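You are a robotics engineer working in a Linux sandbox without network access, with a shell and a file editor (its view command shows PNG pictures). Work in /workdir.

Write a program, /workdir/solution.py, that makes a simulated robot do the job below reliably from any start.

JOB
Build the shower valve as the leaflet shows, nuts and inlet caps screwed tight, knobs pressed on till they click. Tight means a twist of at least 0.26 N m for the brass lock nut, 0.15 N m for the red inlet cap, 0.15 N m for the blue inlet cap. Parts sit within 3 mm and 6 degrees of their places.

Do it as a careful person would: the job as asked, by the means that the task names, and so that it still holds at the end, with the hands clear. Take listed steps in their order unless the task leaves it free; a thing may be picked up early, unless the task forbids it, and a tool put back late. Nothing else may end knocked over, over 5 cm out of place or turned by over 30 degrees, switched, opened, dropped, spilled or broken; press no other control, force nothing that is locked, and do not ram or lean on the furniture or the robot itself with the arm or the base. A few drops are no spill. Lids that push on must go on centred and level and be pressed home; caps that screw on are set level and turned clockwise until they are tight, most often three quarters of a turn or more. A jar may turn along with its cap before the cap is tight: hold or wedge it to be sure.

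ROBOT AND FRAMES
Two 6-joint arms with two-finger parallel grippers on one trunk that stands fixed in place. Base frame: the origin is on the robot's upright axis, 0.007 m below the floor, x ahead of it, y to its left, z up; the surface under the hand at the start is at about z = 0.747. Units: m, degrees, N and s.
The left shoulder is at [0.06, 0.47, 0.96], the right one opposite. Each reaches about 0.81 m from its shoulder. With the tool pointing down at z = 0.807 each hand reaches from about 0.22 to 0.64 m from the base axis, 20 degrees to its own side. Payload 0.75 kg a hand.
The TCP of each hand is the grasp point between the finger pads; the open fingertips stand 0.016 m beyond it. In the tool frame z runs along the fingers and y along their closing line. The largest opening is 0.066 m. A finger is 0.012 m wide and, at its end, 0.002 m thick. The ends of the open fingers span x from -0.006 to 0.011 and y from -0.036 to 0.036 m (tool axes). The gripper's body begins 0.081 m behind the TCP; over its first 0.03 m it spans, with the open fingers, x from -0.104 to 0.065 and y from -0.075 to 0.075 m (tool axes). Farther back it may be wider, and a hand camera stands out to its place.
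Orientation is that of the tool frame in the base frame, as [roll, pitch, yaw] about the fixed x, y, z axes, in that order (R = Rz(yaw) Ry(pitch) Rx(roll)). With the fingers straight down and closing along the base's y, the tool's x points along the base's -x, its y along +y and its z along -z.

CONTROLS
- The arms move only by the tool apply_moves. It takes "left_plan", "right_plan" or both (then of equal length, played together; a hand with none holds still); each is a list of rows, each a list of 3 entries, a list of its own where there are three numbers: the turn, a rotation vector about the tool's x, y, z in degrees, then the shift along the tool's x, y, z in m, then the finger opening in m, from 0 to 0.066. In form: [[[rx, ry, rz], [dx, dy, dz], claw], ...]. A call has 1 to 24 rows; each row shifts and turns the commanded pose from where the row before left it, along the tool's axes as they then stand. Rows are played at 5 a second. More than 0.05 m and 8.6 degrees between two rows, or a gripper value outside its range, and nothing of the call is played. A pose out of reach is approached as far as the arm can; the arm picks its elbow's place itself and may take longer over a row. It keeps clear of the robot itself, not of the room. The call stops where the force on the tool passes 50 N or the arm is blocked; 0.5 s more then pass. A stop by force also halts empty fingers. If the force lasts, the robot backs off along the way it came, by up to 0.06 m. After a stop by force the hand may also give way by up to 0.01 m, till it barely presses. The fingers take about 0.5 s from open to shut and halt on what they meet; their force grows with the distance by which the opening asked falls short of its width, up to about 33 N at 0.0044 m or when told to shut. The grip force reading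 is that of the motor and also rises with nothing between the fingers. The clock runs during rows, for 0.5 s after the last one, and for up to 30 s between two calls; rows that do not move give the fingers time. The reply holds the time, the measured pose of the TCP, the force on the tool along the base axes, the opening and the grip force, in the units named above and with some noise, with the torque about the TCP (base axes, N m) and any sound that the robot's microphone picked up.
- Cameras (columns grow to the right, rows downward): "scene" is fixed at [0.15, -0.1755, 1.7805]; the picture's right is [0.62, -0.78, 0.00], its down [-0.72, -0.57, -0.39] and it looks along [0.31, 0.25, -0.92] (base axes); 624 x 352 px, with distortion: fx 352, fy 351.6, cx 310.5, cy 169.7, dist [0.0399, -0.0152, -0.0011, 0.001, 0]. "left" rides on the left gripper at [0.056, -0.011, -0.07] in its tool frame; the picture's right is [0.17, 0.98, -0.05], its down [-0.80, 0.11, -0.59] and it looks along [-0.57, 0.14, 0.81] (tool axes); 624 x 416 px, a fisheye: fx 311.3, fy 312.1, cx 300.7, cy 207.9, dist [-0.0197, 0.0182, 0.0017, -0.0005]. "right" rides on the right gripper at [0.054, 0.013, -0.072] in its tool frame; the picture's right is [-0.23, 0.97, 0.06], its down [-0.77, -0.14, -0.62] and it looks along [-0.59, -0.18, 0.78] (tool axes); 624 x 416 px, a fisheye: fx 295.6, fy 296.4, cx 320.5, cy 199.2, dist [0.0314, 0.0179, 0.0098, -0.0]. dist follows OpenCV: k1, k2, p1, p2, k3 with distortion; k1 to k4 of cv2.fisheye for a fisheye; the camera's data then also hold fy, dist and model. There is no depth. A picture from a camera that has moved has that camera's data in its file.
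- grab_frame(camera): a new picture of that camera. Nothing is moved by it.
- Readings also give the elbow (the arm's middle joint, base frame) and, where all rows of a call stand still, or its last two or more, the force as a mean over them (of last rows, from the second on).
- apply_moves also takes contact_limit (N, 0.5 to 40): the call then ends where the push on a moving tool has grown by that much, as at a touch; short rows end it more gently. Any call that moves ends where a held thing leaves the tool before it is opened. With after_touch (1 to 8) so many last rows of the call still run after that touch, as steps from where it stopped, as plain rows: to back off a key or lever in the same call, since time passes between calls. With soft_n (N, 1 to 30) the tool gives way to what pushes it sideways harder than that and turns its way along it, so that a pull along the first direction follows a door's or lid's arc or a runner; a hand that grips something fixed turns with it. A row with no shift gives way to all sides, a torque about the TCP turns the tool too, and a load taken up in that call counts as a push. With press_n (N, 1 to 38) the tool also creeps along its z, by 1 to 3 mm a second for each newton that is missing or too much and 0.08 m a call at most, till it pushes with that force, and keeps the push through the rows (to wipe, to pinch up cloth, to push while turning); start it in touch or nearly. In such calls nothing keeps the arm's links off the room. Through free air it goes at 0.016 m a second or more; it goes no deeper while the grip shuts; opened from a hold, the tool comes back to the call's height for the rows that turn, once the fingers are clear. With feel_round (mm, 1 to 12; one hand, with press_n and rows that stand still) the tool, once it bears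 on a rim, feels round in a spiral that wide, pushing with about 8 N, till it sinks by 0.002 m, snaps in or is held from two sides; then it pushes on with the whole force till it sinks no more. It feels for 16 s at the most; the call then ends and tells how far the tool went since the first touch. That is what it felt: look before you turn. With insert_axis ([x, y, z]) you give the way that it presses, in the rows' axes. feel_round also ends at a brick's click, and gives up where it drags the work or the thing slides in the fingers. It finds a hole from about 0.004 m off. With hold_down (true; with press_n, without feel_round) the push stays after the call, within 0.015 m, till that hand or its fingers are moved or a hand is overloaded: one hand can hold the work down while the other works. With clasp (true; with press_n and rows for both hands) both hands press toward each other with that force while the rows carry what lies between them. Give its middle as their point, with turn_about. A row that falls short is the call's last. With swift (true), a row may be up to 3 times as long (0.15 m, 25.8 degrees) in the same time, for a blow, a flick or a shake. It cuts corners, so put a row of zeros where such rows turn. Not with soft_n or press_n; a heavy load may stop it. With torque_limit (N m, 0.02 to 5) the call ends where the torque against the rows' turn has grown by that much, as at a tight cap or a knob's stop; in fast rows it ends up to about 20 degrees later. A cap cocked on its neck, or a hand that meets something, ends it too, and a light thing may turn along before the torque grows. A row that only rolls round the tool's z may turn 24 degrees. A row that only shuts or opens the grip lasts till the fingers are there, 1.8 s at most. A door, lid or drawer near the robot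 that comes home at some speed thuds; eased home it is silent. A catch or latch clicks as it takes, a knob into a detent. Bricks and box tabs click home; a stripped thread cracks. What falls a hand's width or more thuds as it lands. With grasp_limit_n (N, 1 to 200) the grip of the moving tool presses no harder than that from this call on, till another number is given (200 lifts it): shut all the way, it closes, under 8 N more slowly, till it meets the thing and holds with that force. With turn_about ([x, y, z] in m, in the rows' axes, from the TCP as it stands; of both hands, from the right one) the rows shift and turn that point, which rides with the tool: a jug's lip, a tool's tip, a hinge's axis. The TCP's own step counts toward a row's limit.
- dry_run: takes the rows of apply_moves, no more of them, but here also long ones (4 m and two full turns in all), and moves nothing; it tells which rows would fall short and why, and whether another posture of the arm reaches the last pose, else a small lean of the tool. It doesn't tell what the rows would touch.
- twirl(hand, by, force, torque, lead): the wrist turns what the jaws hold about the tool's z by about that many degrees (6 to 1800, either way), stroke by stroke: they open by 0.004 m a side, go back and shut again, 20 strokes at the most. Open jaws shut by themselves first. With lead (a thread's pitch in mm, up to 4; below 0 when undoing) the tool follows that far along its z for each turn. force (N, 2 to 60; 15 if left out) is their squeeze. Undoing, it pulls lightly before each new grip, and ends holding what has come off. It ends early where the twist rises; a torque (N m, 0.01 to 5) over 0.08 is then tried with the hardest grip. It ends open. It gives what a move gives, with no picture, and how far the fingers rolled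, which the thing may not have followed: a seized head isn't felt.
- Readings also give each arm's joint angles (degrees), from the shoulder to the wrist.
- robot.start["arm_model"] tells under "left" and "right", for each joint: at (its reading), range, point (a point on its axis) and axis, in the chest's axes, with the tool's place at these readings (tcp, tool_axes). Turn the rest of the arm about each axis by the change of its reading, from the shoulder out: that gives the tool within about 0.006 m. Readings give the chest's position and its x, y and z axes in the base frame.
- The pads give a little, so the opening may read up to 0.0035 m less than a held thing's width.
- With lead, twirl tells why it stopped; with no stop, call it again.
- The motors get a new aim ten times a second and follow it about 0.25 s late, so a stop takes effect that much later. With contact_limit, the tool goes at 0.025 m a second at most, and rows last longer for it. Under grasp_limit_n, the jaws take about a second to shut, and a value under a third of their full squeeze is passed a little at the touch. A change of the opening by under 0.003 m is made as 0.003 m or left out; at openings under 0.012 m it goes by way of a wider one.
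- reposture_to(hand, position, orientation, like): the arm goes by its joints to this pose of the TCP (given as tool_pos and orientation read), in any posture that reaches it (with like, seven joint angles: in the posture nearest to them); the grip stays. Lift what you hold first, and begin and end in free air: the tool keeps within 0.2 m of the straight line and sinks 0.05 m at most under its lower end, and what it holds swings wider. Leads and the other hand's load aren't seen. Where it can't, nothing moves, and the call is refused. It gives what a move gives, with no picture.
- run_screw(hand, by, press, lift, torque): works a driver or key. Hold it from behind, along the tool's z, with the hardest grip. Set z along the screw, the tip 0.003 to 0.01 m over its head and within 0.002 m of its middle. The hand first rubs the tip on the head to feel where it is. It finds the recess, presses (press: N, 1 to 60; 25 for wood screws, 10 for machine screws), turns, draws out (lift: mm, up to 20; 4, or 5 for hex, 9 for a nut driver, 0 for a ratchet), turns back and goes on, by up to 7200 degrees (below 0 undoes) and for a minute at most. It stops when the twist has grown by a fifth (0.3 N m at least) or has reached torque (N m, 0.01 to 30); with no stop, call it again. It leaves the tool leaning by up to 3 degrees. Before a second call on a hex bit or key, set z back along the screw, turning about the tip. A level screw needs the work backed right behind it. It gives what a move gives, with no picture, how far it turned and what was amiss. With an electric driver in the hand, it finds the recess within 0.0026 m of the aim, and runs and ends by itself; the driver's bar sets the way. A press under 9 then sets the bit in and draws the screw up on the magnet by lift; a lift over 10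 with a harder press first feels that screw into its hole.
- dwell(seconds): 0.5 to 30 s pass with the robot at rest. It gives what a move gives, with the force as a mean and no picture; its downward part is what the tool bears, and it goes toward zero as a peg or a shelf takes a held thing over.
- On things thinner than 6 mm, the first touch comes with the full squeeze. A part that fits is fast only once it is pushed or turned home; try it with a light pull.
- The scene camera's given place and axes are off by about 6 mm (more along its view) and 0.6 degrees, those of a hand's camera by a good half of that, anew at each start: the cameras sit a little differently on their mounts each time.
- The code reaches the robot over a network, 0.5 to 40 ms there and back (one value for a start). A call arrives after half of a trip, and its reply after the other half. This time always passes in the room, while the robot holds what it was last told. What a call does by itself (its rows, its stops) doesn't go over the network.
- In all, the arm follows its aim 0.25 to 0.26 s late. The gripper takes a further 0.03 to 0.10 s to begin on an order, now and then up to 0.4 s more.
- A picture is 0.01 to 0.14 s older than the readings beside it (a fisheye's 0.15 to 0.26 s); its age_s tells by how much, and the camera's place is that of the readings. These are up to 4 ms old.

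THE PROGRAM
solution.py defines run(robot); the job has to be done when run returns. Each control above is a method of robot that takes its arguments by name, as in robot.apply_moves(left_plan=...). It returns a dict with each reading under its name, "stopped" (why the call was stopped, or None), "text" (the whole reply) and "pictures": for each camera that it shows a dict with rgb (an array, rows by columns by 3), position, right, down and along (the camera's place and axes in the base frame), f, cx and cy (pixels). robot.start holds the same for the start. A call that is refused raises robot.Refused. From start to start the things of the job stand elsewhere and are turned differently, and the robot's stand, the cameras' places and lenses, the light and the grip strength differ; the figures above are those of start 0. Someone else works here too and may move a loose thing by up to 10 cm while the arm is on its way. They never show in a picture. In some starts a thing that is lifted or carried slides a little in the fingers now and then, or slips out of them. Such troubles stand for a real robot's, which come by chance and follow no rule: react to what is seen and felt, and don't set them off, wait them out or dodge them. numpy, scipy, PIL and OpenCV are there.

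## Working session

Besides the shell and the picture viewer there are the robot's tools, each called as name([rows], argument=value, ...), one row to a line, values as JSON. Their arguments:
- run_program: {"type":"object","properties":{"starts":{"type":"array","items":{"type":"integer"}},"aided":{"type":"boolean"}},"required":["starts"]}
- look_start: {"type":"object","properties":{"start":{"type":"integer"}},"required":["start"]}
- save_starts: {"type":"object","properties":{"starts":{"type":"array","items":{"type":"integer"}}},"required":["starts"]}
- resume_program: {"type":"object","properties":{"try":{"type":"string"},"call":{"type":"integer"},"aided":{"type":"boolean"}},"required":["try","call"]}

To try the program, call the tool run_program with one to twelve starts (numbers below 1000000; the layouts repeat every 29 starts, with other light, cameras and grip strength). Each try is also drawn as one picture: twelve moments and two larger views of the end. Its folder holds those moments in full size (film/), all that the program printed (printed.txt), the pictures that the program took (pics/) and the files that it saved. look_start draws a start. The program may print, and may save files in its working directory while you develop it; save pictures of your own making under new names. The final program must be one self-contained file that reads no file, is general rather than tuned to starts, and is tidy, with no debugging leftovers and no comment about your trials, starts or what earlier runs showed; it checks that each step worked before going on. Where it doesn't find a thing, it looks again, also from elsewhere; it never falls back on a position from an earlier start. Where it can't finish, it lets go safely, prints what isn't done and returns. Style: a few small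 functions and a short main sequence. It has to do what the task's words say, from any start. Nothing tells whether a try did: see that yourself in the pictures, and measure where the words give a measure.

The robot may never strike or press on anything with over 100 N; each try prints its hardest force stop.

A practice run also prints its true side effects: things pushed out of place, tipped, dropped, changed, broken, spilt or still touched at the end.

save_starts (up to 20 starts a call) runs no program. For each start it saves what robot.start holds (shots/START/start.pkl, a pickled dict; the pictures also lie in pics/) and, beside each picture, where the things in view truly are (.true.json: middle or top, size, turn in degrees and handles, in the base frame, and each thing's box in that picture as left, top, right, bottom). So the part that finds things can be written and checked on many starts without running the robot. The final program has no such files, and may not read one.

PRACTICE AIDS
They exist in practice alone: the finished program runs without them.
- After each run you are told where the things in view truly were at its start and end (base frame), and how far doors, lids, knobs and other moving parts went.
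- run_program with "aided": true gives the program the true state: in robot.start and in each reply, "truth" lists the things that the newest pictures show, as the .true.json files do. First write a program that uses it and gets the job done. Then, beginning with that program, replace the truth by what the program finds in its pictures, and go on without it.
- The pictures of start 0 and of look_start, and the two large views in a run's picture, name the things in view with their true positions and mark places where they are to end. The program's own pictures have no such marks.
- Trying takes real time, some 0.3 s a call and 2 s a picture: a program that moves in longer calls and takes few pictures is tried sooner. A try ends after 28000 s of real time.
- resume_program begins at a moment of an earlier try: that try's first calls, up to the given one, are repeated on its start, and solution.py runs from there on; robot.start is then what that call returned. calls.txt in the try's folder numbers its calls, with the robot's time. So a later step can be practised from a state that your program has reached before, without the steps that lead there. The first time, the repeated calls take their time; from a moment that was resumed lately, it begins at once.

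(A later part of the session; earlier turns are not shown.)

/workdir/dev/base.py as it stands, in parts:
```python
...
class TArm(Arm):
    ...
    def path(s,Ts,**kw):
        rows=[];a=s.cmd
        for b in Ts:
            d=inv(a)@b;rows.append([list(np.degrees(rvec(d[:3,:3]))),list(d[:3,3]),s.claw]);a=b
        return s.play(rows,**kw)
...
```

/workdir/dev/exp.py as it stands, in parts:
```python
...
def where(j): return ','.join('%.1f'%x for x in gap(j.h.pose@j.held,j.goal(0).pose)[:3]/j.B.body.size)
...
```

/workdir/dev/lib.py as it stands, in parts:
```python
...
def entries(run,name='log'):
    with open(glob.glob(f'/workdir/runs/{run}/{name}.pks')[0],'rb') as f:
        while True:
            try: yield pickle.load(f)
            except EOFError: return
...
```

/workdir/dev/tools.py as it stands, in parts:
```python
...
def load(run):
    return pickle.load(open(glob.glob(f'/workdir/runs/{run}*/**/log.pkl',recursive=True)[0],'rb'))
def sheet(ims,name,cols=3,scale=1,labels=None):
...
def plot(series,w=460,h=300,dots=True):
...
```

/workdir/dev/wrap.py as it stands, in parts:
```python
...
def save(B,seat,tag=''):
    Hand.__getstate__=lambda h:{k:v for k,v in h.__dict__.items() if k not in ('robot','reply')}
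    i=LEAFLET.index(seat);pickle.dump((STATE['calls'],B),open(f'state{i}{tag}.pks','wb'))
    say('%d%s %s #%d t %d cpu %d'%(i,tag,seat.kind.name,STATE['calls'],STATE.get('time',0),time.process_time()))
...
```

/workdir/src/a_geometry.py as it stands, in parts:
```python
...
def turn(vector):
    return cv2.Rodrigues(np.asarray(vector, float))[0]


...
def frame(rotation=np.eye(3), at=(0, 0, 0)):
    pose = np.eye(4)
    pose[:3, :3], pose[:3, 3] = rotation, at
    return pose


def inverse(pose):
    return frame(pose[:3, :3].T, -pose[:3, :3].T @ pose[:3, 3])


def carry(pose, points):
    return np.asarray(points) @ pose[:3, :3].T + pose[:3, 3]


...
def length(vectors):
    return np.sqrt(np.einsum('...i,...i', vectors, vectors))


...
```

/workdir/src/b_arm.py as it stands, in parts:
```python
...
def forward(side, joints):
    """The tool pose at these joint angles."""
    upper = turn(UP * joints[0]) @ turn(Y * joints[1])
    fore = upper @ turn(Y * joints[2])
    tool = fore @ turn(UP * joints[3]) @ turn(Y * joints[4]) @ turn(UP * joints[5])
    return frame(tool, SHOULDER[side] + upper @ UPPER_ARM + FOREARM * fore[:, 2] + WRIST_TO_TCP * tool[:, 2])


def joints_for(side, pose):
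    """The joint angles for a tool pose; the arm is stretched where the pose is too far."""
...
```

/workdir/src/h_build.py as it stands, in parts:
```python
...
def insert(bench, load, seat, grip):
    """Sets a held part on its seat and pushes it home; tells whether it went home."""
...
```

View /workdir/tmp/a.png

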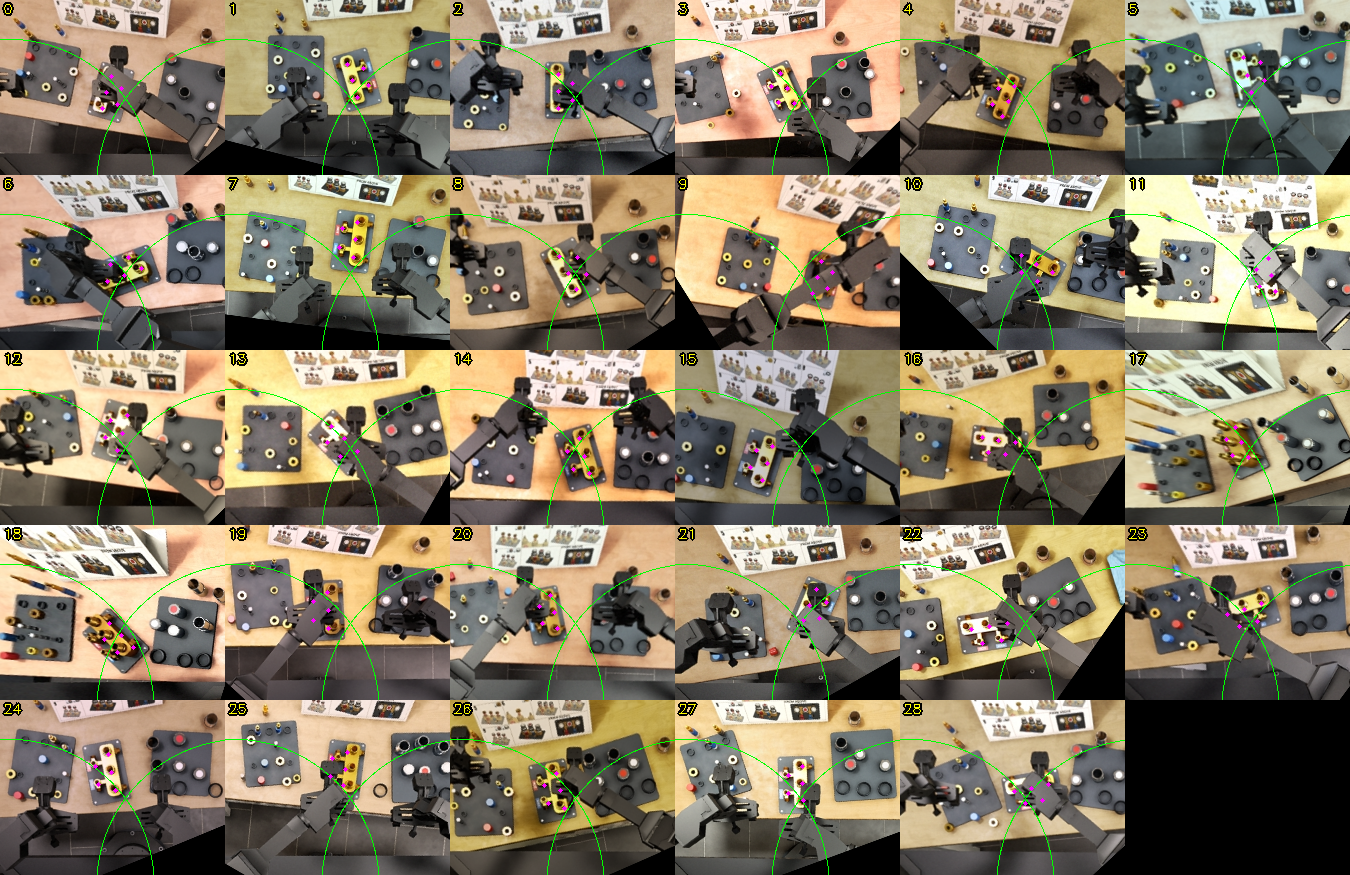

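View /workdir/runs/031_start7/film.png

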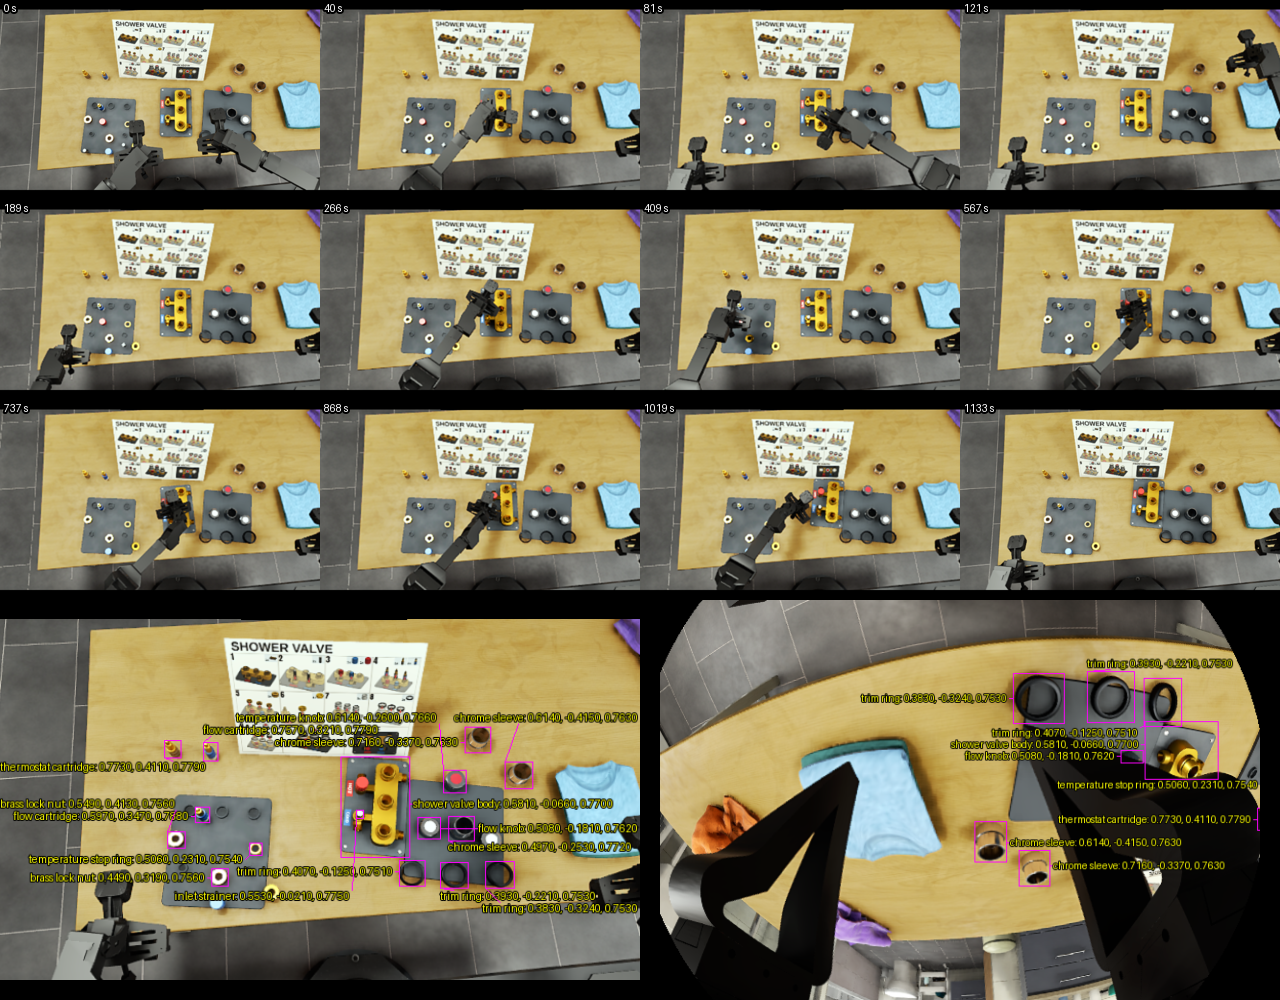

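```bash
cd /workdir/dev && python - <<'E'
from lib import *
print([(e['call'],e['tag']) for e in entries('031_start7') if 315<e['call']<500])
for c,n,k,r in entries('031_start7','moves'):
    if 322<c<362 or 440<c<473:
        p=frame(Rotation.from_euler('xyz',r['left_orientation'],degrees=True).as_matrix(),r['left_tool_pos'])
        print(c,n[:5],len(k.get('left_plan',[])),np.round(carry(p,[0.0,0,0.013])*1000,1),np.round(joints_for('left',p)/DEG,1),r['left_wrist_force'],r['left_moment'],r['left_width'])
E
```

```text
[(317, 'look_at_seat'), (320, 'look_at_seat'), (327, 'turning'), (348, 'turning'), (369, 'turning'), (393, 'turning'), (416, 'turning'), (438, 'turning'), (461, 'turning'), (482, 'turning')]
323 apply 6 [591.4  26.6 817.2] [-39.5  50.7  68.5  -5.4  12.1   2.8] [-1.9, 1.3, 0.3] [-0.1, -0.12, 0.02] 0.0405
324 apply 2 [590.2  29.2 811.4] [-39.5  51.   68.5  -3.3  12.7   0.6] [-5.3, 3.5, 2.3] [-0.07, -0.07, 0.04] 0.0405
325 apply 18 [588.4  21.7 816.8] [-50.2  67.7  31.5  40.5  59.  -75.2] [-9.7, 11.1, 2.2] [-0.02, -0.04, -0.04] 0.0405
326 dwell 0 [588.4  21.7 816.7] [-50.2  67.8  31.2  40.5  59.1 -75.2] [-10.4, 11.9, 2.3] [-0.01, -0.05, -0.06] 0.0405
328 apply 4 [585.5  24.1 805.5] [-50.2  68.   32.8  40.9  58.5 -76.1] [-1.8, 1.9, 3.3] [0.08, 0.0, 0.05] 0.0405
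329 apply 2 [584.5  24.6 802.7] [-50.3  67.8  33.6  41.   58.1 -76.3] [-6.8, 7.9, 2.4] [0.02, -0.06, 0.03] 0.0405
330 apply 2 [584.5  24.6 802.7] [-50.3  67.8  33.6  41.   58.1 -76.3] [-7.8, 8.8, 3.7] [-0.01, -0.02, -0.04] 0.0405
331 apply 2 [584.5  24.6 802.7] [-50.3  67.8  33.6  41.   58.1 -76.3] [-6.8, 7.9, 2.7] [-0.03, -0.05, -0.02] 0.0405
332 apply 2 [584.5  24.7 804.8] [-50.3  67.8  33.3  41.2  58.5 -76.3] [-11.1, 13.4, 4.1] [-0.11, 0.01, -0.09] 0.0274
333 apply 5 [583.9  24.  804.5] [-49.1  60.5  48.8  43.6  44.9 -74.4] [5.1, -5.5, 4.3] [-0.03, 0.03, 0.02] 0.0274
334 apply 4 [583.5  24.9 806.7] [-47.2  55.8  58.2  43.2  33.9 -68.5] [4.7, -4.5, 5.0] [-0.1, -0.12, 0.07] 0.0274
335 apply 4 [584.7  25.3 809.7] [-44.9  52.8  64.4  40.   23.7 -58.4] [6.5, -5.8, 4.0] [0.0, 0.05, 0.09] 0.0274
336 apply 6 [587.   25.7 813.1] [-42.3  51.2  67.5  26.5  16.  -37.2] [2.3, -3.6, 5.6] [-0.02, 0.14, 0.04] 0.0274
337 apply 7 [590.3  27.4 815.5] [-39.7  50.7  68.8  -2.3  11.9  -0.9] [1.4, -1.8, 5.7] [0.01, 0.22, -0.03] 0.0274
338 apply 7 [592.6  29.3 815.7] [-37.2  51.1  67.8 -31.8  15.1  36.3] [-4.1, 2.5, 11.7] [-0.32, -0.08, 0.07] 0.0274
339 apply 6 [593.7  28.9 815.7] [-34.6  52.8  64.5 -46.3  23.   58.4] [-7.3, 4.2, 13.3] [-0.07, 0.01, 0.09] 0.0274
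340 apply 4 [594.5  26.7 815.9] [-32.3  56.1  57.7 -49.7  33.5  69.1] [-7.1, 5.1, 13.3] [-0.13, -0.11, 0.07] 0.0274
341 apply 4 [593.6  24.6 816.6] [-30.4  60.3  49.1 -50.3  44.2  75.8] [-6.3, 4.0, 12.6] [-0.1, -0.08, 0.11] 0.0274
342 apply 5 [590.9  22.9 819.3] [-29.1  67.8  32.9 -46.9  58.5  77.5] [-18.6, 8.8, 0.1] [-0.14, 0.06, 0.07] 0.0274
343 apply 6 [592.2  23.8 818.3] [-29.   67.7  33.3 -46.9  58.   77.4] [5.0, -1.5, 6.5] [0.05, 0.17, -0.09] 0.0274
344 apply 2 [592.   25.3 816.7] [-29.   67.7  33.3 -46.3  58.2  77.4] [-2.8, 1.0, -0.3] [-0.04, -0.04, 0.09] 0.0412
345 apply 24 [582.4  28.8 793.3] [-43.5  53.2  66.5  34.4  19.1 -48.5] [-3.5, 5.0, 1.7] [-0.08, -0.02, -0.04] 0.0412
346 apply 10 [586.   22.6 810.2] [-50.4  67.8  32.5  41.3  58.7 -76.3] [-11.7, 14.9, 4.4] [-0.04, -0.05, -0.06] 0.0412
347 dwell 0 [586.3  22.2 811.3] [-50.4  67.8  32.2  41.3  58.8 -76.2] [-11.2, 14.4, 5.1] [-0.03, -0.03, -0.03] 0.0412
349 apply 3 [587.6  22.7 806.1] [-50.1  67.8  33.2  41.2  57.4 -76.2] [-3.2, 3.9, 4.6] [0.04, 0.09, 0.1] 0.0412
350 apply 2 [586.9  23.9 805.1] [-50.1  67.8  33.3  40.8  57.7 -75.6] [-8.9, 9.9, 4.5] [-0.06, -0.06, -0.07] 0.0412
351 apply 2 [586.9  23.9 805.1] [-50.1  67.8  33.3  40.8  57.7 -75.6] [-8.3, 9.8, 4.9] [-0.05, -0.07, -0.06] 0.0412
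352 apply 2 [586.9  23.9 805.1] [-50.1  67.8  33.3  40.8  57.7 -75.6] [-7.5, 10.1, 5.2] [-0.06, -0.04, -0.11] 0.0412
353 apply 2 [587.4  24.3 805.1] [-50.1  67.8  33.3  41.2  57.7 -75.8] [-4.9, 5.4, 4.8] [0.12, 0.04, 0.01] 0.0274
354 apply 5 [588.8  23.8 807. ] [-48.7  60.9  47.5  43.   44.9 -73.3] [5.6, -7.1, 7.7] [-0.14, -0.11, 0.08] 0.0274
355 apply 4 [588.9  23.7 809.1] [-46.8  56.3  56.8  42.7  33.7 -67.3] [5.8, -4.8, 9.0] [0.01, 0.01, 0.07] 0.0274
356 apply 4 [590.1  23.8 812. ] [-44.5  53.4  62.8  38.7  23.8 -56.3] [4.0, -5.1, 8.8] [-0.05, 0.1, 0.06] 0.0274
357 apply 6 [591.9  24.5 815.1] [-42.1  51.8  66.3  26.2  16.  -36.4] [4.3, -4.0, 9.2] [0.04, 0.1, 0.04] 0.0274
358 apply 7 [595.   26.4 818.1] [-39.5  51.1  67.6  -2.2  12.2  -0.5] [6.2, -5.6, 7.8] [-0.19, 0.14, -0.03] 0.0274
359 apply 7 [597.5  27.5 817.9] [-36.9  51.8  66.3 -32.8  15.6  37.8] [-2.9, 1.9, 17.1] [-0.15, 0.07, 0.04] 0.0274
360 apply 6 [598.   27.8 817.9] [-34.3  53.4  62.9 -46.2  23.8  58.7] [-6.0, 3.3, 17.1] [-0.04, -0.01, 0.07] 0.0274
361 apply 4 [598.1  25.5 818.2] [-32.1  56.7  56.2 -49.3  34.2  68.6] [-7.9, 3.4, 17.9] [0.02, 0.0, 0.12] 0.0274
441 apply 2 [584.8  25.6 801.1] [-50.3  67.8  34.1  41.6  57.8 -76.5] [-5.5, 5.5, 4.1] [0.03, 0.04, 0.06] 0.041
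442 apply 2 [584.8  25.6 801.1] [-50.3  67.8  34.1  41.6  57.8 -76.5] [-5.2, 5.5, 3.8] [0.06, 0.08, 0.12] 0.041
443 apply 2 [584.4  24.4 801.3] [-50.4  67.9  33.8  41.7  57.9 -76.7] [-8.1, 10.1, 3.1] [-0.01, 0.01, -0.03] 0.0272
444 apply 4 [585.6  24.1 801.5] [-49.8  64.3  41.4  42.9  51.4 -76. ] [7.0, -7.9, 12.8] [-0.08, -0.16, 0.09] 0.0272
445 apply 4 [587.3  24.  803.9] [-48.   58.8  52.5  43.8  39.5 -71.5] [3.6, -5.3, 8.8] [-0.08, -0.08, 0.08] 0.0272
446 apply 4 [588.9  24.7 806.6] [-45.8  55.1  60.   41.9  28.9 -63. ] [1.9, -2.6, 8.4] [-0.03, -0.09, 0.09] 0.0272
447 apply 5 [590.8  25.8 809.6] [-43.3  52.7  64.9  35.1  19.7 -49.1] [4.8, -2.8, 8.3] [-0.15, 0.09, 0.08] 0.0272
448 apply 6 [594.4  28.3 813.2] [-40.6  51.5  67.4  14.3  13.2 -20.6] [4.1, -3.3, 8.6] [-0.07, 0.12, 0.04] 0.0272
449 apply 8 [598.2  30.3 814. ] [-38.1  51.7  67.3 -17.4  12.8  18.4] [-6.0, 4.4, 16.4] [-0.22, -0.01, 0.03] 0.0272
450 apply 6 [600.8  31.9 814.1] [-35.4  52.8  64.9 -39.5  18.9  48.4] [-4.2, 2.6, 15.8] [-0.38, -0.06, 0.04] 0.0272
451 apply 5 [602.   31.6 814.4] [-32.8  55.1  59.9 -47.6  28.3  64. ] [-4.9, 4.0, 16.2] [-0.18, -0.18, 0.11] 0.0272
452 apply 4 [602.8  30.6 814.9] [-30.7  58.6  52.9 -49.9  38.2  72.5] [-1.6, 2.0, 15.6] [-0.19, -0.12, 0.16] 0.0272
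453 apply 3 [601.1  30.  815. ] [-29.8  60.9  48.2 -49.5  44.   75.3] [-4.0, 3.0, 20.6] [-0.28, -0.18, 0.2] 0.0272
454 apply 3 [600.6  28.6 815.6] [-29.   64.7  40.4 -48.6  51.2  77.1] [-4.7, 2.7, 20.8] [-0.14, -0.14, 0.18] 0.0272
455 apply 4 [599.   27.8 815.9] [-28.6  66.6  36.5 -48.3  54.7  78. ] [-3.2, 2.1, 20.5] [-0.12, -0.18, 0.14] 0.0272
456 apply 10 [599.4  28.7 816.7] [-29.   64.6  40.3 -48.5  51.7  77.4] [5.1, -2.0, 9.1] [-0.01, 0.3, -0.1] 0.0272
457 apply 2 [599.1  31.4 812. ] [-28.9  64.6  40.8 -47.8  51.5  77.6] [0.2, 0.1, 0.6] [-0.04, 0.07, -0.05] 0.041
458 apply 24 [583.1  32.1 781.7] [-44.   54.8  65.2  38.6  21.4 -53.6] [-4.6, 4.4, 2.3] [-0.11, -0.03, -0.04] 0.041
459 apply 10 [584.5  24.8 801. ] [-50.4  67.8  34.3  41.9  57.6 -76.6] [-11.4, 14.9, 4.8] [-0.06, -0.03, -0.04] 0.041
460 dwell 0 [584.9  24.5 803.3] [-50.3  67.8  33.8  41.7  57.9 -76.4] [-12.0, 15.1, 4.2] [-0.07, -0.06, -0.05] 0.041
462 apply 2 [584.9  24.5 803.4] [-50.4  67.9  33.5  41.7  58.1 -76.4] [-12.1, 14.5, 4.9] [-0.08, -0.03, -0.05] 0.041
463 apply 2 [585.   24.4 803.4] [-50.4  67.7  33.9  41.8  57.8 -76.6] [-6.3, 8.0, 5.2] [0.05, 0.07, 0.1] 0.041
464 apply 2 [585.   24.4 803.4] [-50.4  67.7  33.9  41.8  57.8 -76.6] [-6.5, 8.0, 5.0] [0.03, 0.06, 0.05] 0.041
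465 apply 2 [585.   24.4 803.4] [-50.4  67.7  33.9  41.8  57.8 -76.6] [-7.0, 8.6, 4.8] [0.03, 0.04, 0.07] 0.041
466 apply 2 [584.6  23.7 803.5] [-50.4  67.8  33.8  41.7  57.9 -76.5] [-12.1, 14.8, 7.5] [0.0, -0.05, -0.02] 0.026
467 apply 5 [585.6  24.9 805.1] [-48.9  60.   50.1  44.9  43.6 -74.9] [6.7, -7.9, 6.7] [0.07, -0.17, 0.04] 0.0258
468 apply 4 [585.8  26.3 807. ] [-47.   55.7  58.7  45.   33.2 -69.3] [2.0, -2.2, 8.6] [0.0, -0.16, 0.02] 0.0258
469 apply 4 [588.1  27.3 810.3] [-44.6  52.8  64.5  41.5  23.1 -58. ] [2.7, -1.8, 9.7] [0.27, -0.14, 0.07] 0.0258
470 apply 6 [592.   28.1 813.7] [-41.9  51.4  67.4  27.7  15.1 -36.8] [2.3, -3.2, 8.8] [0.11, -0.05, 0.06] 0.0255
471 apply 7 [587.9  33.7 797.9] [-39.4  51.7  69.7  -2.3  11.4   0.8] [0.5, -1.2, 1.5] [-0.08, -0.04, -0.02] 0.0
472 apply 7 [589.3  30.7 793.1] [-37.   53.5  66.5 -31.8  16.6  36.9] [-5.5, 3.0, 2.9] [-0.05, -0.07, 0.01] 0.0
```

```bash
cd /workdir/dev && cat > t25.py <<'E'
from lib import *
def rp(r,s): return frame(Rotation.from_euler('xyz',r[s+'_orientation'],degrees=True).as_matrix(),r[s+'_tool_pos'])
def track(run,side):
    s=int(run.split('start')[1]);st=pickle.load(open(f'/workdir/shots/{s%29}/start.pkl','rb'))
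    c=rp(st,side);prev=joints_for(side,c);out=[];sense=np.zeros(6);cj=prev
    for n,name,k,r in entries(run,'moves'):
        rows=k.get(side+'_plan')
        if not rows: continue
        run_=np.zeros(6)
        for a,d,_ in rows:
            c=c@frame(turn(np.array(a)*DEG),d);q=joints_for(side,c);leg=q-cj;cj=q
            run_=np.where(run_*leg<0,0,run_)+leg
        j=joints_for(side,rp(r,side))
        out.append((n,cj,j,run_,j-prev,r[side+'_wrist_force'][2],r[side+'_width'],bool(r['stopped'])));prev=j
        if r['stopped']: break
    return out
if __name__=='__main__':
  for run in ['029_start0']+['031_start%d'%s for s in (3,7,8,10,20,22)]:
    _,B=pickle.load(open(f'/workdir/runs/{run}/state0.pks','rb'))
    for h in B.hands:
        side=h.side;o=track(run,side)[:150]
        e=np.array([(x[1]-x[2])/DEG for x in o]);R=np.array([x[3]/DEG for x in o]);J=np.array([x[2] for x in o])
        st=np.array([length((carry(forward(side,j),-0.15*UP)-SHOULDER[side])[:2])-0.5 for j in J])
        txt=''
        for a in (1,2):
            m=(abs(R[:,a])>4)&(np.array([x[6] for x in o])>0.06)
            A=np.c_[np.sign(R[m,a]),np.sign(R[m,a])*st[m],np.ones(m.sum()),st[m]];w=np.linalg.lstsq(A,e[m,a],rcond=None)[0]
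            txt+=' j%d n%d %s sd %.2f'%(a+1,m.sum(),w,(A@w-e[m,a]).std())
        print(run[9:],side[0],txt,'off',h.offsets[1:3]/DEG)
E
python t25.py
```

```text
0 l  j2 n26 [ 1.23  0.17 -0.98 -6.47] sd 0.29 j3 n20 [0.61 0.36 0.25 4.18] sd 0.32 off [-0.02 -0.38]
0 r  j2 n23 [ 1.18  1.37 -0.32 -2.94] sd 0.27 j3 n26 [ 0.36  0.19 -0.09  0.76] sd 0.39 off [-0.35 -0.15]
3 l  j2 n28 [ 1.19  1.27 -0.85 -2.23] sd 0.22 j3 n25 [ 0.16 -4.22  0.27  4.3 ] sd 0.60 off [-0.99  0.95]
3 r  j2 n17 [ 1.31  0.53 -0.26 -4.03] sd 0.35 j3 n19 [ 0.52  0.01 -0.53  0.81] sd 0.76 off [-0.21 -0.11]
7 l  j2 n25 [ 1.16  1.97 -0.75 -4.42] sd 0.34 j3 n27 [ 0.49 -1.22  0.08  3.22] sd 0.60 off [ 0.28 -0.27]
7 r  j2 n14 [ 1.    2.76 -0.54 -0.75] sd 0.46 j3 n15 [ 0.05  2.88 -0.02 -4.7 ] sd 0.88 off [ 0.14 -0.27]
8 l  j2 n31 [ 1.18  1.37 -0.91 -3.53] sd 0.16 j3 n31 [ 0.37 -0.25  0.35  1.26] sd 0.26 off [-0.22  0.14]
8 r  j2 n17 [ 1.34  1.47 -0.51 -3.75] sd 0.18 j3 n15 [ 0.59  1.1  -0.09  1.94] sd 0.29 off [-0.34  0.26]
10 l  j2 n25 [ 1.09  2.18 -0.63 -2.61] sd 0.37 j3 n25 [ 0.61  0.42 -0.14  1.7 ] sd 0.51 off [-0.17  0.  ]
10 r  j2 n17 [ 1.32  0.88 -0.57 -3.9 ] sd 0.14 j3 n15 [ 0.55  0.05 -0.1   1.5 ] sd 0.26 off [-0.06 -0.34]
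20 l  j2 n31 [ 1.21  2.4  -0.76 -3.5 ] sd 0.22 j3 n25 [0.62 0.47 0.08 2.64] sd 0.34 off [-0.51 -0.3 ]
20 r  j2 n31 [ 1.22  1.83 -0.74 -2.61] sd 0.39 j3 n34 [ 0.42 -0.33  0.25  1.87] sd 0.66 off [-0.32 -0.27]
22 l  j2 n30 [  0.63 -49.56  -1.49 -54.43] sd 12.33 j3 n25 [ -1.61 -36.25   1.73  33.27] sd 4.75 off [-0.32 -0.32]
22 r  j2 n28 [ 1.27  2.31 -0.3  -2.44] sd 0.37 j3 n25 [ 0.66 -0.08 -0.38  1.14] sd 0.64 off [-0.63  0.69]
```

```bash
cd /workdir/dev && python - <<'E'
from t25 import *
st=pickle.load(open('/workdir/shots/7/start.pkl','rb'));print([(j['range']) for j in st['arm_model']['left']['joints']] if 'joints' in st['arm_model']['left'] else st['arm_model']['left'])
R={n:r for n,_,_,r in entries('031_start7','moves')}
for n,cj,j,run,dj,fz,w,s in track('031_start7','left'):
    if 276<n<297 or 320<n<352: print(n,'cmd',np.round(cj[1:5]/DEG,1),'meas',np.round(j[1:5]/DEG,1),'e',np.round((cj-j)[1:3]/DEG,1),R[n]['left_joint angles'][1:4],fz,w)
E
```

```text
{'at': [50.31, 8.15, 0.0, 84.15, 0.03, 88.53, 50.22], 'range': [[-175.0, 175.0], [-104.0, 70.0], [0.0, 0.0], [2.0, 178.0], [-175.0, 175.0], [-105.0, 126.0], [-175.0, 175.0]], 'point': [[0.06, 0.47, -0.048], [0.06, 0.47, 0.0], [0.06, 0.47, 0.0], [0.1248, 0.3919, 0.2885], [0.2524, 0.2382, 0.2805], [0.3163, 0.1613, 0.2765], [0.3153, 0.1624, 0.1718]], 'axis': [[0.0, 0.0, -1.0], [0.7695, 0.6387, 0.0], [0.0, 0.0, 0.0], [0.7695, 0.6387, 0.0], [-0.6382, 0.7688, 0.04], [0.7694, 0.6387, -0.0005], [0.0096, -0.0108, 0.9999]], 'slides': [False, False, False, False, False, False, False], 'tcp': [0.3144, 0.1634, 0.0768], 'tool_axes': [[-1.0, 0.0006, 0.0088], [0.0007, 0.9999, 0.0108], [-0.0088, 0.0108, -0.9999]]}
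277 cmd [55.8 47.7 -3.4 41.6] meas [55.  49.2 -3.5 41.2] e [ 0.8 -1.5] [55.1, 0.0, 49.1] -0.1 0.0276
280 cmd [52.3 50.7 -3.2 39.4] meas [54.7 50.1 -3.3 40.1] e [-2.5  0.5] [54.8, 0.0, 50.0] -0.7 0.0276
281 cmd [52.1 51.  -3.3 39.2] meas [54.8 50.1 -3.3 40.1] e [-2.7  0.9] [54.8, 0.0, 50.0] -1.4 0.0276
282 cmd [52.1 51.  -3.4 39.2] meas [54.8 50.1 -3.3 40.1] e [-2.7  0.9] [54.8, 0.0, 50.0] -1.9 0.0276
283 cmd [52.1 51.  -3.4 39.2] meas [54.8 50.1 -3.3 40.1] e [-2.7  0.9] [54.8, 0.0, 50.0] -1.0 0.0276
284 cmd [52.4 51.2 -3.4 38.7] meas [54.7 50.2 -3.4 39.6] e [-2.3  0.9] [54.8, 0.0, 50.1] -1.7 0.0276
285 cmd [56.3 50.  -3.2 40.1] meas [56.2 50.2 -3.5 40.5] e [ 0.2 -0.2] [56.3, 0.0, 50.0] 2.5 0.0276
286 cmd [53.2 51.6 -3.3 39.3] meas [55.8 50.5 -3.4 40.3] e [-2.6  1.1] [55.9, 0.0, 50.4] -1.3 0.0276
287 cmd [54.1 51.6 -3.3 37. ] meas [55.8 50.5 -3.5 37.9] e [-1.7  1.1] [55.9, 0.0, 50.5] -1.0 0.0276
288 cmd [54.5 51.8 -3.3 38.1] meas [56.8 50.5 -3.6 38.8] e [-2.3  1.3] [56.9, 0.0, 50.4] 0.6 0.0276
289 cmd [54.1 52.  -3.3 38. ] meas [56.7 50.5 -3.4 39. ] e [-2.6  1.4] [56.8, 0.0, 50.5] -0.5 0.0276
290 cmd [54.5 51.7 -3.3 36. ] meas [56.7 50.6 -3.2 37.3] e [-2.2  1.1] [56.8, 0.0, 50.5] -0.8 0.0276
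291 cmd [55.1 52.2 -3.3 36.9] meas [56.7 51.  -3.8 37.1] e [-1.7  1.2] [56.8, 0.0, 51.0] 3.4 0.0276
292 cmd [55.3 52.2 -3.2 36.6] meas [56.7 51.1 -3.6 37. ] e [-1.4  1.1] [56.8, 0.0, 51.0] 3.4 0.0276
293 cmd [56.1 52.7 -3.1 37.1] meas [56.7 51.  -3.7 37.4] e [-0.6  1.6] [56.7, 0.0, 51.0] 6.1 0.0276
294 cmd [56.  50.2 -3.6 37.4] meas [56.4 49.9 -3.8 38.3] e [-0.4  0.3] [56.5, 0.0, 49.7] 0.4 0.0276
295 cmd [51.3 50.6 -3.2 40.7] meas [54.2 49.2 -3.5 41.3] e [-2.8  1.3] [54.3, 0.0, 49.0] -2.8 0.0276
296 cmd [50.7 50.6 -3.2 39.9] meas [53.5 49.3 -3.5 41.2] e [-2.8  1.3] [53.7, 0.0, 49.1] -1.0 0.0276
321 cmd [46.1 68.9 -3.4 13.7] meas [48.6 68.1 -3.6 14.6] e [-2.6  0.7] [48.7, 0.0, 68.1] -2.8 0.0405
322 cmd [47.9 68.8 -3.5 13.7] meas [48.7 68.3 -3.1 14.1] e [-0.8  0.5] [48.8, 0.0, 68.2] 0.5 0.0405
323 cmd [50.9 68.7 -3.4 11.6] meas [50.7 68.5 -5.4 12.1] e [0.2 0.2] [50.8, 0.0, 68.3] 0.3 0.0405
324 cmd [51.1 68.7 -2.6 12.1] meas [51.  68.5 -3.3 12.7] e [0.1 0.2] [51.1, 0.0, 68.4] 2.3 0.0405
325 cmd [68.4 32.9 41.5 58.1] meas [67.7 31.5 40.5 59. ] e [0.7 1.4] [67.9, 0.0, 31.1] 2.2 0.0405
328 cmd [68.9 35.  42.1 57.2] meas [68.  32.8 40.9 58.5] e [0.9 2.2] [67.9, 0.0, 33.0] 3.3 0.0405
329 cmd [68.9 35.1 42.2 57.2] meas [67.8 33.6 41.  58.1] e [1.1 1.5] [67.9, 0.0, 33.5] 2.4 0.0405
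330 cmd [68.9 35.1 42.2 57.2] meas [67.8 33.6 41.  58.1] e [1.1 1.5] [67.9, 0.0, 33.5] 3.7 0.0405
331 cmd [68.9 35.1 42.2 57.2] meas [67.8 33.6 41.  58.1] e [1.1 1.5] [67.9, 0.0, 33.5] 2.7 0.0405
332 cmd [68.9 35.1 42.2 57.2] meas [67.8 33.3 41.2 58.5] e [1.1 1.8] [67.9, 0.0, 33.2] 4.1 0.0274
333 cmd [59.3 50.4 43.8 44.2] meas [60.5 48.8 43.6 44.9] e [-1.1  1.6] [60.5, 0.0, 48.8] 4.3 0.0274
334 cmd [55.  59.4 43.8 33.2] meas [55.8 58.2 43.2 33.9] e [-0.8  1.3] [55.8, 0.0, 58.1] 5.0 0.0274
335 cmd [52.1 65.3 40.4 23.3] meas [52.8 64.4 40.  23.7] e [-0.7  0.9] [52.9, 0.0, 64.2] 4.0 0.0274
336 cmd [50.5 68.7 27.7 15.4] meas [51.2 67.5 26.5 16. ] e [-0.7  1.2] [51.3, 0.0, 67.3] 5.6 0.0274
337 cmd [49.9 69.8 -2.2 11.7] meas [50.7 68.8 -2.3 11.9] e [-0.7  1. ] [50.7, 0.0, 68.7] 5.7 0.0274
338 cmd [ 53.   68.  -32.7  15.4] meas [ 51.1  67.8 -31.8  15.1] e [1.9 0.2] [51.2, 0.0, 67.7] 11.7 0.0274
339 cmd [ 54.7  64.6 -46.   23.3] meas [ 52.8  64.5 -46.3  23. ] e [1.9 0.1] [52.8, 0.0, 64.4] 13.3 0.0274
340 cmd [ 57.5  58.7 -49.7  33.2] meas [ 56.1  57.7 -49.7  33.5] e [1.5 1. ] [56.1, 0.0, 57.6] 13.3 0.0274
341 cmd [ 61.9  49.6 -49.5  44.4] meas [ 60.3  49.1 -50.3  44.2] e [1.6 0.5] [60.4, 0.0, 49.0] 12.6 0.0274
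342 cmd [ 69.2  34.6 -47.7  57.6] meas [ 67.8  32.9 -46.9  58.5] e [1.4 1.7] [68.0, 0.0, 32.6] 0.1 0.0274
343 cmd [ 66.9  34.1 -46.5  57.6] meas [ 67.7  33.3 -46.9  58. ] e [-0.8  0.8] [67.8, 0.0, 33.3] 6.5 0.0274
344 cmd [ 66.9  34.1 -46.5  57.6] meas [ 67.7  33.3 -46.3  58.2] e [-0.8  0.8] [67.8, 0.0, 33.3] -0.3 0.0412
345 cmd [53.3 66.4 36.  19. ] meas [53.2 66.5 34.4 19.1] e [ 0.1 -0.2] [53.3, 0.0, 66.4] 1.7 0.0412
346 cmd [68.9 34.6 42.  57.4] meas [67.8 32.5 41.3 58.7] e [1.1 2.2] [67.9, 0.0, 32.3] 4.4 0.0412
349 cmd [70.2 33.8 41.6 57.1] meas [67.8 33.2 41.2 57.4] e [2.4 0.6] [67.9, 0.0, 33.1] 4.6 0.0412
350 cmd [70.2 33.8 41.6 57.3] meas [67.8 33.3 40.8 57.7] e [2.4 0.5] [67.9, 0.0, 33.1] 4.5 0.0412
351 cmd [70.2 33.8 41.7 57.3] meas [67.8 33.3 40.8 57.7] e [2.4 0.5] [67.9, 0.0, 33.1] 4.9 0.0412
```

```bash
cd /workdir/dev && cat > t26.py <<'E'
from t25 import *
D=[]
for run in ['029_start0']+['031_start%d'%s for s in (3,7,8,10,20,22)]:
    M=list(entries(run,'moves'))
    for (n,name,k,r),(n2,name2,k2,r2) in zip(M,M[1:]):
        if name=='apply_moves' and name2=='dwell':
            side=[s for s in SHOULDER if s+'_plan' in k][0];rows=k[side+'_plan'];p=rp(r,side);j=joints_for(side,p)
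            mv=[x for x in rows if any(x[0]) or any(x[1])]
            if not mv: continue
            a,d,_=mv[-1];v=(j-joints_for(side,p@inverse(frame(turn(np.array(a)*DEG),d))))/DEG
            D.append(np.r_[len(rows)-len(mv),v,(joints_for(side,rp(r2,side))-j)/DEG])
D=np.array(D);print(len(D),np.bincount(D[:,0].astype(int)))
for a in range(6):
    for pause in (0,1):
        m=D[:,0]==pause
        if m.sum()<3: continue
        v,x=D[m,1+a],D[m,7+a];w=v@x/(v@v);print(a+1,pause,'slope %.3f'%w,'rms v %.2f x %.3f resid %.3f max %.2f'%(v.std(),x.std(),(x-w*v).std(),abs(x).max()))
E
python t26.py; python - <<'E'
import sys;sys.path.insert(0,'/workdir/dev')
from t25 import *
for c,n,k,r in entries('031_start7','moves'):
    if 272<c<284: print(c,n[:5],len(k.get('left_plan',[])),np.round(joints_for('left',rp(r,'left'))/DEG,2),r['time'],r['left_wrist_force'])
E
```

```text
1243 [   0 1164   79]
1 1 slope 0.004 rms v 0.68 x 0.017 resid 0.017 max 0.28
2 1 slope 0.006 rms v 1.54 x 0.040 resid 0.040 max 0.37
3 1 slope 0.007 rms v 2.14 x 0.072 resid 0.070 max 0.64
4 1 slope 0.009 rms v 0.85 x 0.037 resid 0.036 max 0.52
5 1 slope 0.005 rms v 1.91 x 0.059 resid 0.059 max 0.54
6 1 slope 0.004 rms v 2.69 x 0.045 resid 0.043 max 0.49
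273 apply 20 [-38.89  42.15  73.04  -4.48  29.52   2.35] 432.2 [1.1, -1.1, 1.6]
274 dwell 0 [-38.89  42.15  73.04  -4.48  29.52   2.35] 433.2 [0.6, -0.9, 1.1]
276 apply 5 [-39.27  53.46  51.84  -3.85  39.98   1.33] 435.0 [-7.3, 5.2, -0.1]
277 apply 2 [-39.34  55.04  49.21  -3.49  41.22   1.02] 436.2 [-8.0, 6.5, -0.1]
278 dwell 0 [-39.34  55.04  49.21  -3.49  41.22   1.02] 437.2 [-6.7, 7.3, -0.3]
280 apply 5 [-39.48  54.74  50.12  -3.27  40.11   0.8 ] 439.1 [6.1, -5.5, -0.7]
281 apply 2 [-39.48  54.76  50.09  -3.26  40.12   0.79] 440.0 [8.0, -6.8, -1.4]
282 apply 2 [-39.48  54.76  50.09  -3.26  40.12   0.79] 441.0 [7.3, -6.4, -1.9]
283 apply 2 [-39.48  54.76  50.09  -3.26  40.12   0.79] 441.9 [9.1, -6.4, -1.0]
```

```bash
cd /workdir/dev && cat tools.py | head -30; cat > t27.py <<'E'
from t25 import *
def track2(run,side,x0,M):
    c=None;out=[]
    st=pickle.load(open(f'/workdir/shots/{int(run.split("start")[1])%29}/start.pkl','rb'))
    c=forward(side,joints_for(side,rp(st,side))+x0*DEG)
    for T,Tl,j,f,w in M:
        c=c@T;q=joints_for(side,c);out.append(np.r_[(q-j)/DEG,(q-joints_for(side,c@inverse(Tl)))/DEG,j/DEG,f,w])
    return np.array(out)
ALL=[]
for run in ['029_start0']+['031_start%d'%s for s in (3,7,8,10,20)]:
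  for side in SHOULDER:
    M=[]
    for n,name,k,r in entries(run,'moves'):
        rows=k.get(side+'_plan')
        if not rows: continue
        if r['stopped']: break
        T=frame();Tl=frame()
        for a,d,_ in rows:
            t=frame(turn(np.array(a)*DEG),d);T=T@t
            if any(a) or any(d): Tl=t
        M.append((T,Tl,joints_for(side,rp(r,side)),r[side+'_wrist_force'][2],r[side+'_width']))
    M=M[:300]
    def res(x):
        o=track2(run,side,x,M);e=o[:,:6]-np.sign(o[:,6:12])*[0.08,1.15,0.27,0.08,0.12,0.1]+[0,1.47,0,0,0,0];m=(abs(o[:,6:12])>0.2)&(o[:,19:20]>0.06)
        return e[m]
    x=least_squares(lambda x:np.pad(res(x),(0,2000))[:1800],np.zeros(6),loss='soft_l1',f_scale=0.3,diff_step=None,max_nfev=8).x
    o=track2(run,side,x,M);ALL.append(o);print(run,side,x)
o=np.concatenate(ALL);np.save('/workdir/tmp/trk.npy',o)
for a in (0,2,3,4,5):
  print('joint',a+1)
  for lo,hi in ((20,45),(45,55),(55,70),(70,90),(90,120),(120,170)):
    m=(abs(o[:,6+a])>0.3)&(o[:,14]>lo)&(o[:,14]<hi)&(abs(o[:,18])<4)
    e=o[m,a]*np.sign(o[m,6+a])
    if m.sum()>3: print('  j3',lo,hi,m.sum(),np.percentile(e,[10,30,50,70,90]),'mean %.2f'%o[m,a].mean())
E
python t27.py
```

```text
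import sys,glob
sys.path.insert(0,'/workdir/dev')
from base import *
def load(run):
    return pickle.load(open(glob.glob(f'/workdir/runs/{run}*/**/log.pkl',recursive=True)[0],'rb'))
def sheet(ims,name,cols=3,scale=1,labels=None):
    ims=[cv2.resize(np.ascontiguousarray(i),None,fx=scale,fy=scale,interpolation=cv2.INTER_CUBIC if scale>1 else cv2.INTER_AREA) for i in ims]
    h=max(i.shape[0] for i in ims);w=max(i.shape[1] for i in ims)
    W=np.zeros((h*((len(ims)+cols-1)//cols),w*cols,3),np.uint8)
    for k,i in enumerate(ims):
        i=np.ascontiguousarray(i if i.ndim==3 else np.dstack([i]*3))
        t=str(labels[k] if labels is not None else k)
        cv2.putText(i,t,(3,13),0,0.45,(0,0,0),3);cv2.putText(i,t,(3,13),0,0.45,(255,255,0),1)
        W[h*(k//cols):h*(k//cols)+i.shape[0],w*(k%cols):w*(k%cols)+i.shape[1]]=i
    cv2.imwrite(f'/workdir/tmp/{name}.png',W[...,::-1])
def plot(series,w=460,h=300,dots=True):
    im=np.full((h,w,3),255,np.uint8);a=np.concatenate([np.asarray(s).reshape(-1,2) for s in series]);lo=a.min(0);hi=a.max(0)+1e-9
    f=lambda s:np.round((np.asarray(s)-lo)/(hi-lo)*[w-60,-(h-40)]+[45,h-20]).astype(np.int32)
    for ax in (0,1):
        st=10**np.floor(np.log10(hi[ax]-lo[ax]));st=st/5 if (hi-lo)[ax]/st<2 else st/2 if (hi-lo)[ax]/st<5 else st
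        for t in np.arange(np.ceil(lo[ax]/st)*st,hi[ax],st):
            p=f([[t,lo[1]],[t,hi[1]]] if ax==0 else [[lo[0],t],[hi[0],t]]);cv2.line(im,p[0],p[1],(215,215,215))
            cv2.putText(im,f'{round(t,6):g}',(p[0][0]-8,h-5) if ax==0 else (2,p[0][1]+4),0,0.35,(0,0,0))
    for s,c in zip(series,[(220,0,0),(0,0,220),(0,150,0),(0,0,0),(200,120,0),(150,0,150)]*9):
        p=f(s);cv2.polylines(im,[p],False,c)
        if dots:
            for q in p: cv2.circle(im,q,2,c,-1)
    return im
029_start0 left [-0.08 -0.66 -0.26 -0.02 -0.07 -0.32]
029_start0 right [ 0.05 -1.2  -0.04  0.06  0.29  0.01]
031_start3 left [ 0.02 -0.77 -0.08  0.06 -0.04  0.05]
031_start3 right [ 0.07 -1.02  0.24 -0.03 -0.16  0.04]
031_start7 left [-0.1  -0.74 -0.12 -0.04  0.13 -0.11]
031_start7 right [ 0.08 -0.91  0.04  0.06  0.12  0.1 ]
031_start8 left [-0.11 -0.71 -0.25  0.07  0.17 -0.13]
031_start8 right [-0.07 -1.05  0.05  0.06  0.06 -0.02]
031_start10 left [-0.03 -1.03  0.06  0.16 -0.11 -0.09]
031_start10 right [-0.03 -0.95 -0.01  0.1   0.07 -0.08]
031_start20 left [-0.05 -0.89 -0.12  0.14  0.17  0.17]
031_start20 right [-0.11 -0.64 -0.36 -0.04  0.1  -0.11]
joint 1
  j3 20 45 35 [-0.    0.06  0.14  0.22  0.29] mean 0.00
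  j3 45 55 42 [-0.    0.07  0.12  0.21  0.27] mean 0.02
  j3 55 70 61 [-0.05  0.07  0.15  0.19  0.26] mean 0.04
  j3 70 90 45 [-0.04  0.07  0.17  0.2   0.32] mean 0.05
  j3 90 120 51 [-0.05  0.07  0.14  0.21  0.38] mean 0.02
  j3 120 170 20 [-0.07  0.17  0.33  0.44  0.59] mean 0.20
joint 3
  j3 20 45 145 [-2.3  -0.16  0.28  0.86  3.35] mean 0.88
  j3 45 55 179 [-0.31  0.24  0.42  0.78  1.42] mean 0.26
  j3 55 70 162 [-0.26  0.17  0.41  0.69  1.26] mean 0.07
  j3 70 90 94 [-0.06  0.26  0.41  0.56  0.8 ] mean 0.12
  j3 90 120 103 [-0.04  0.21  0.36  0.48  0.6 ] mean 0.05
  j3 120 170 29 [0.05 0.19 0.27 0.45 0.64] mean 0.10
joint 4
  j3 20 45 69 [-0.11  0.01  0.1   0.25  0.42] mean 0.07
  j3 45 55 65 [-0.11  0.01  0.14  0.22  0.34] mean 0.04
  j3 55 70 62 [-0.19  0.05  0.16  0.24  0.51] mean -0.36
  j3 70 90 51 [-0.08  0.1   0.24  0.41  0.64] mean -0.08
  j3 90 120 120 [-0.18  0.08  0.19  0.36  0.66] mean 0.03
  j3 120 170 32 [-0.14  0.02  0.17  0.31  0.51] mean 0.08
joint 5
  j3 20 45 132 [-1.42 -0.31  0.18  0.67  1.5 ] mean -0.50
  j3 45 55 225 [-0.16  0.19  0.38  0.68  1.01] mean -0.38
  j3 55 70 181 [-0.19  0.09  0.3   0.44  0.66] mean -0.17
  j3 70 90 113 [-0.18  0.14  0.34  0.45  0.64] mean -0.22
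  j3 90 120 138 [-0.16 -0.    0.21  0.37  0.62] mean -0.07
  j3 120 170 47 [-0.18 -0.02  0.16  0.28  0.56] mean -0.07
joint 6
  j3 20 45 180 [-0.09  0.08  0.26  0.4   0.64] mean 0.05
  j3 45 55 167 [-0.1   0.07  0.22  0.34  0.51] mean 0.09
  j3 55 70 503 [-0.03  0.15  0.28  0.42  0.63] mean 0.29
  j3 70 90 75 [-0.25  0.09  0.21  0.43  0.6 ] mean 0.05
  j3 90 120 141 [-0.31  0.03  0.28  0.47  0.7 ] mean 0.03
  j3 120 170 41 [-0.24  0.06  0.29  0.51  0.76] mean -0.04
```

```bash
cd /workdir/dev && python - <<'E'
from lib import *
o=np.load('/workdir/tmp/trk.npy')
a=o[:300]
n=np.arange(len(a))
rad=lambda a:a[:,2]*DEG*303*np.sin((a[:,14]-11.3)*DEG/2)
ims=[plot([np.c_[n,a[:,0]][100:220],np.c_[n,a[:,12]/100][100:220]],w=1300,h=260),plot([np.c_[n,a[:,2].clip(-2,2)][100:220],np.c_[n,a[:,14]/30-2][100:220]],w=1300,h=300),plot([np.c_[n,a[:,4].clip(-2,2)][100:220],np.c_[n,a[:,16]/30-2][100:220]],w=1300,h=260)]
sheet(ims,'a',cols=1)
E
```

```text
(no output)
```

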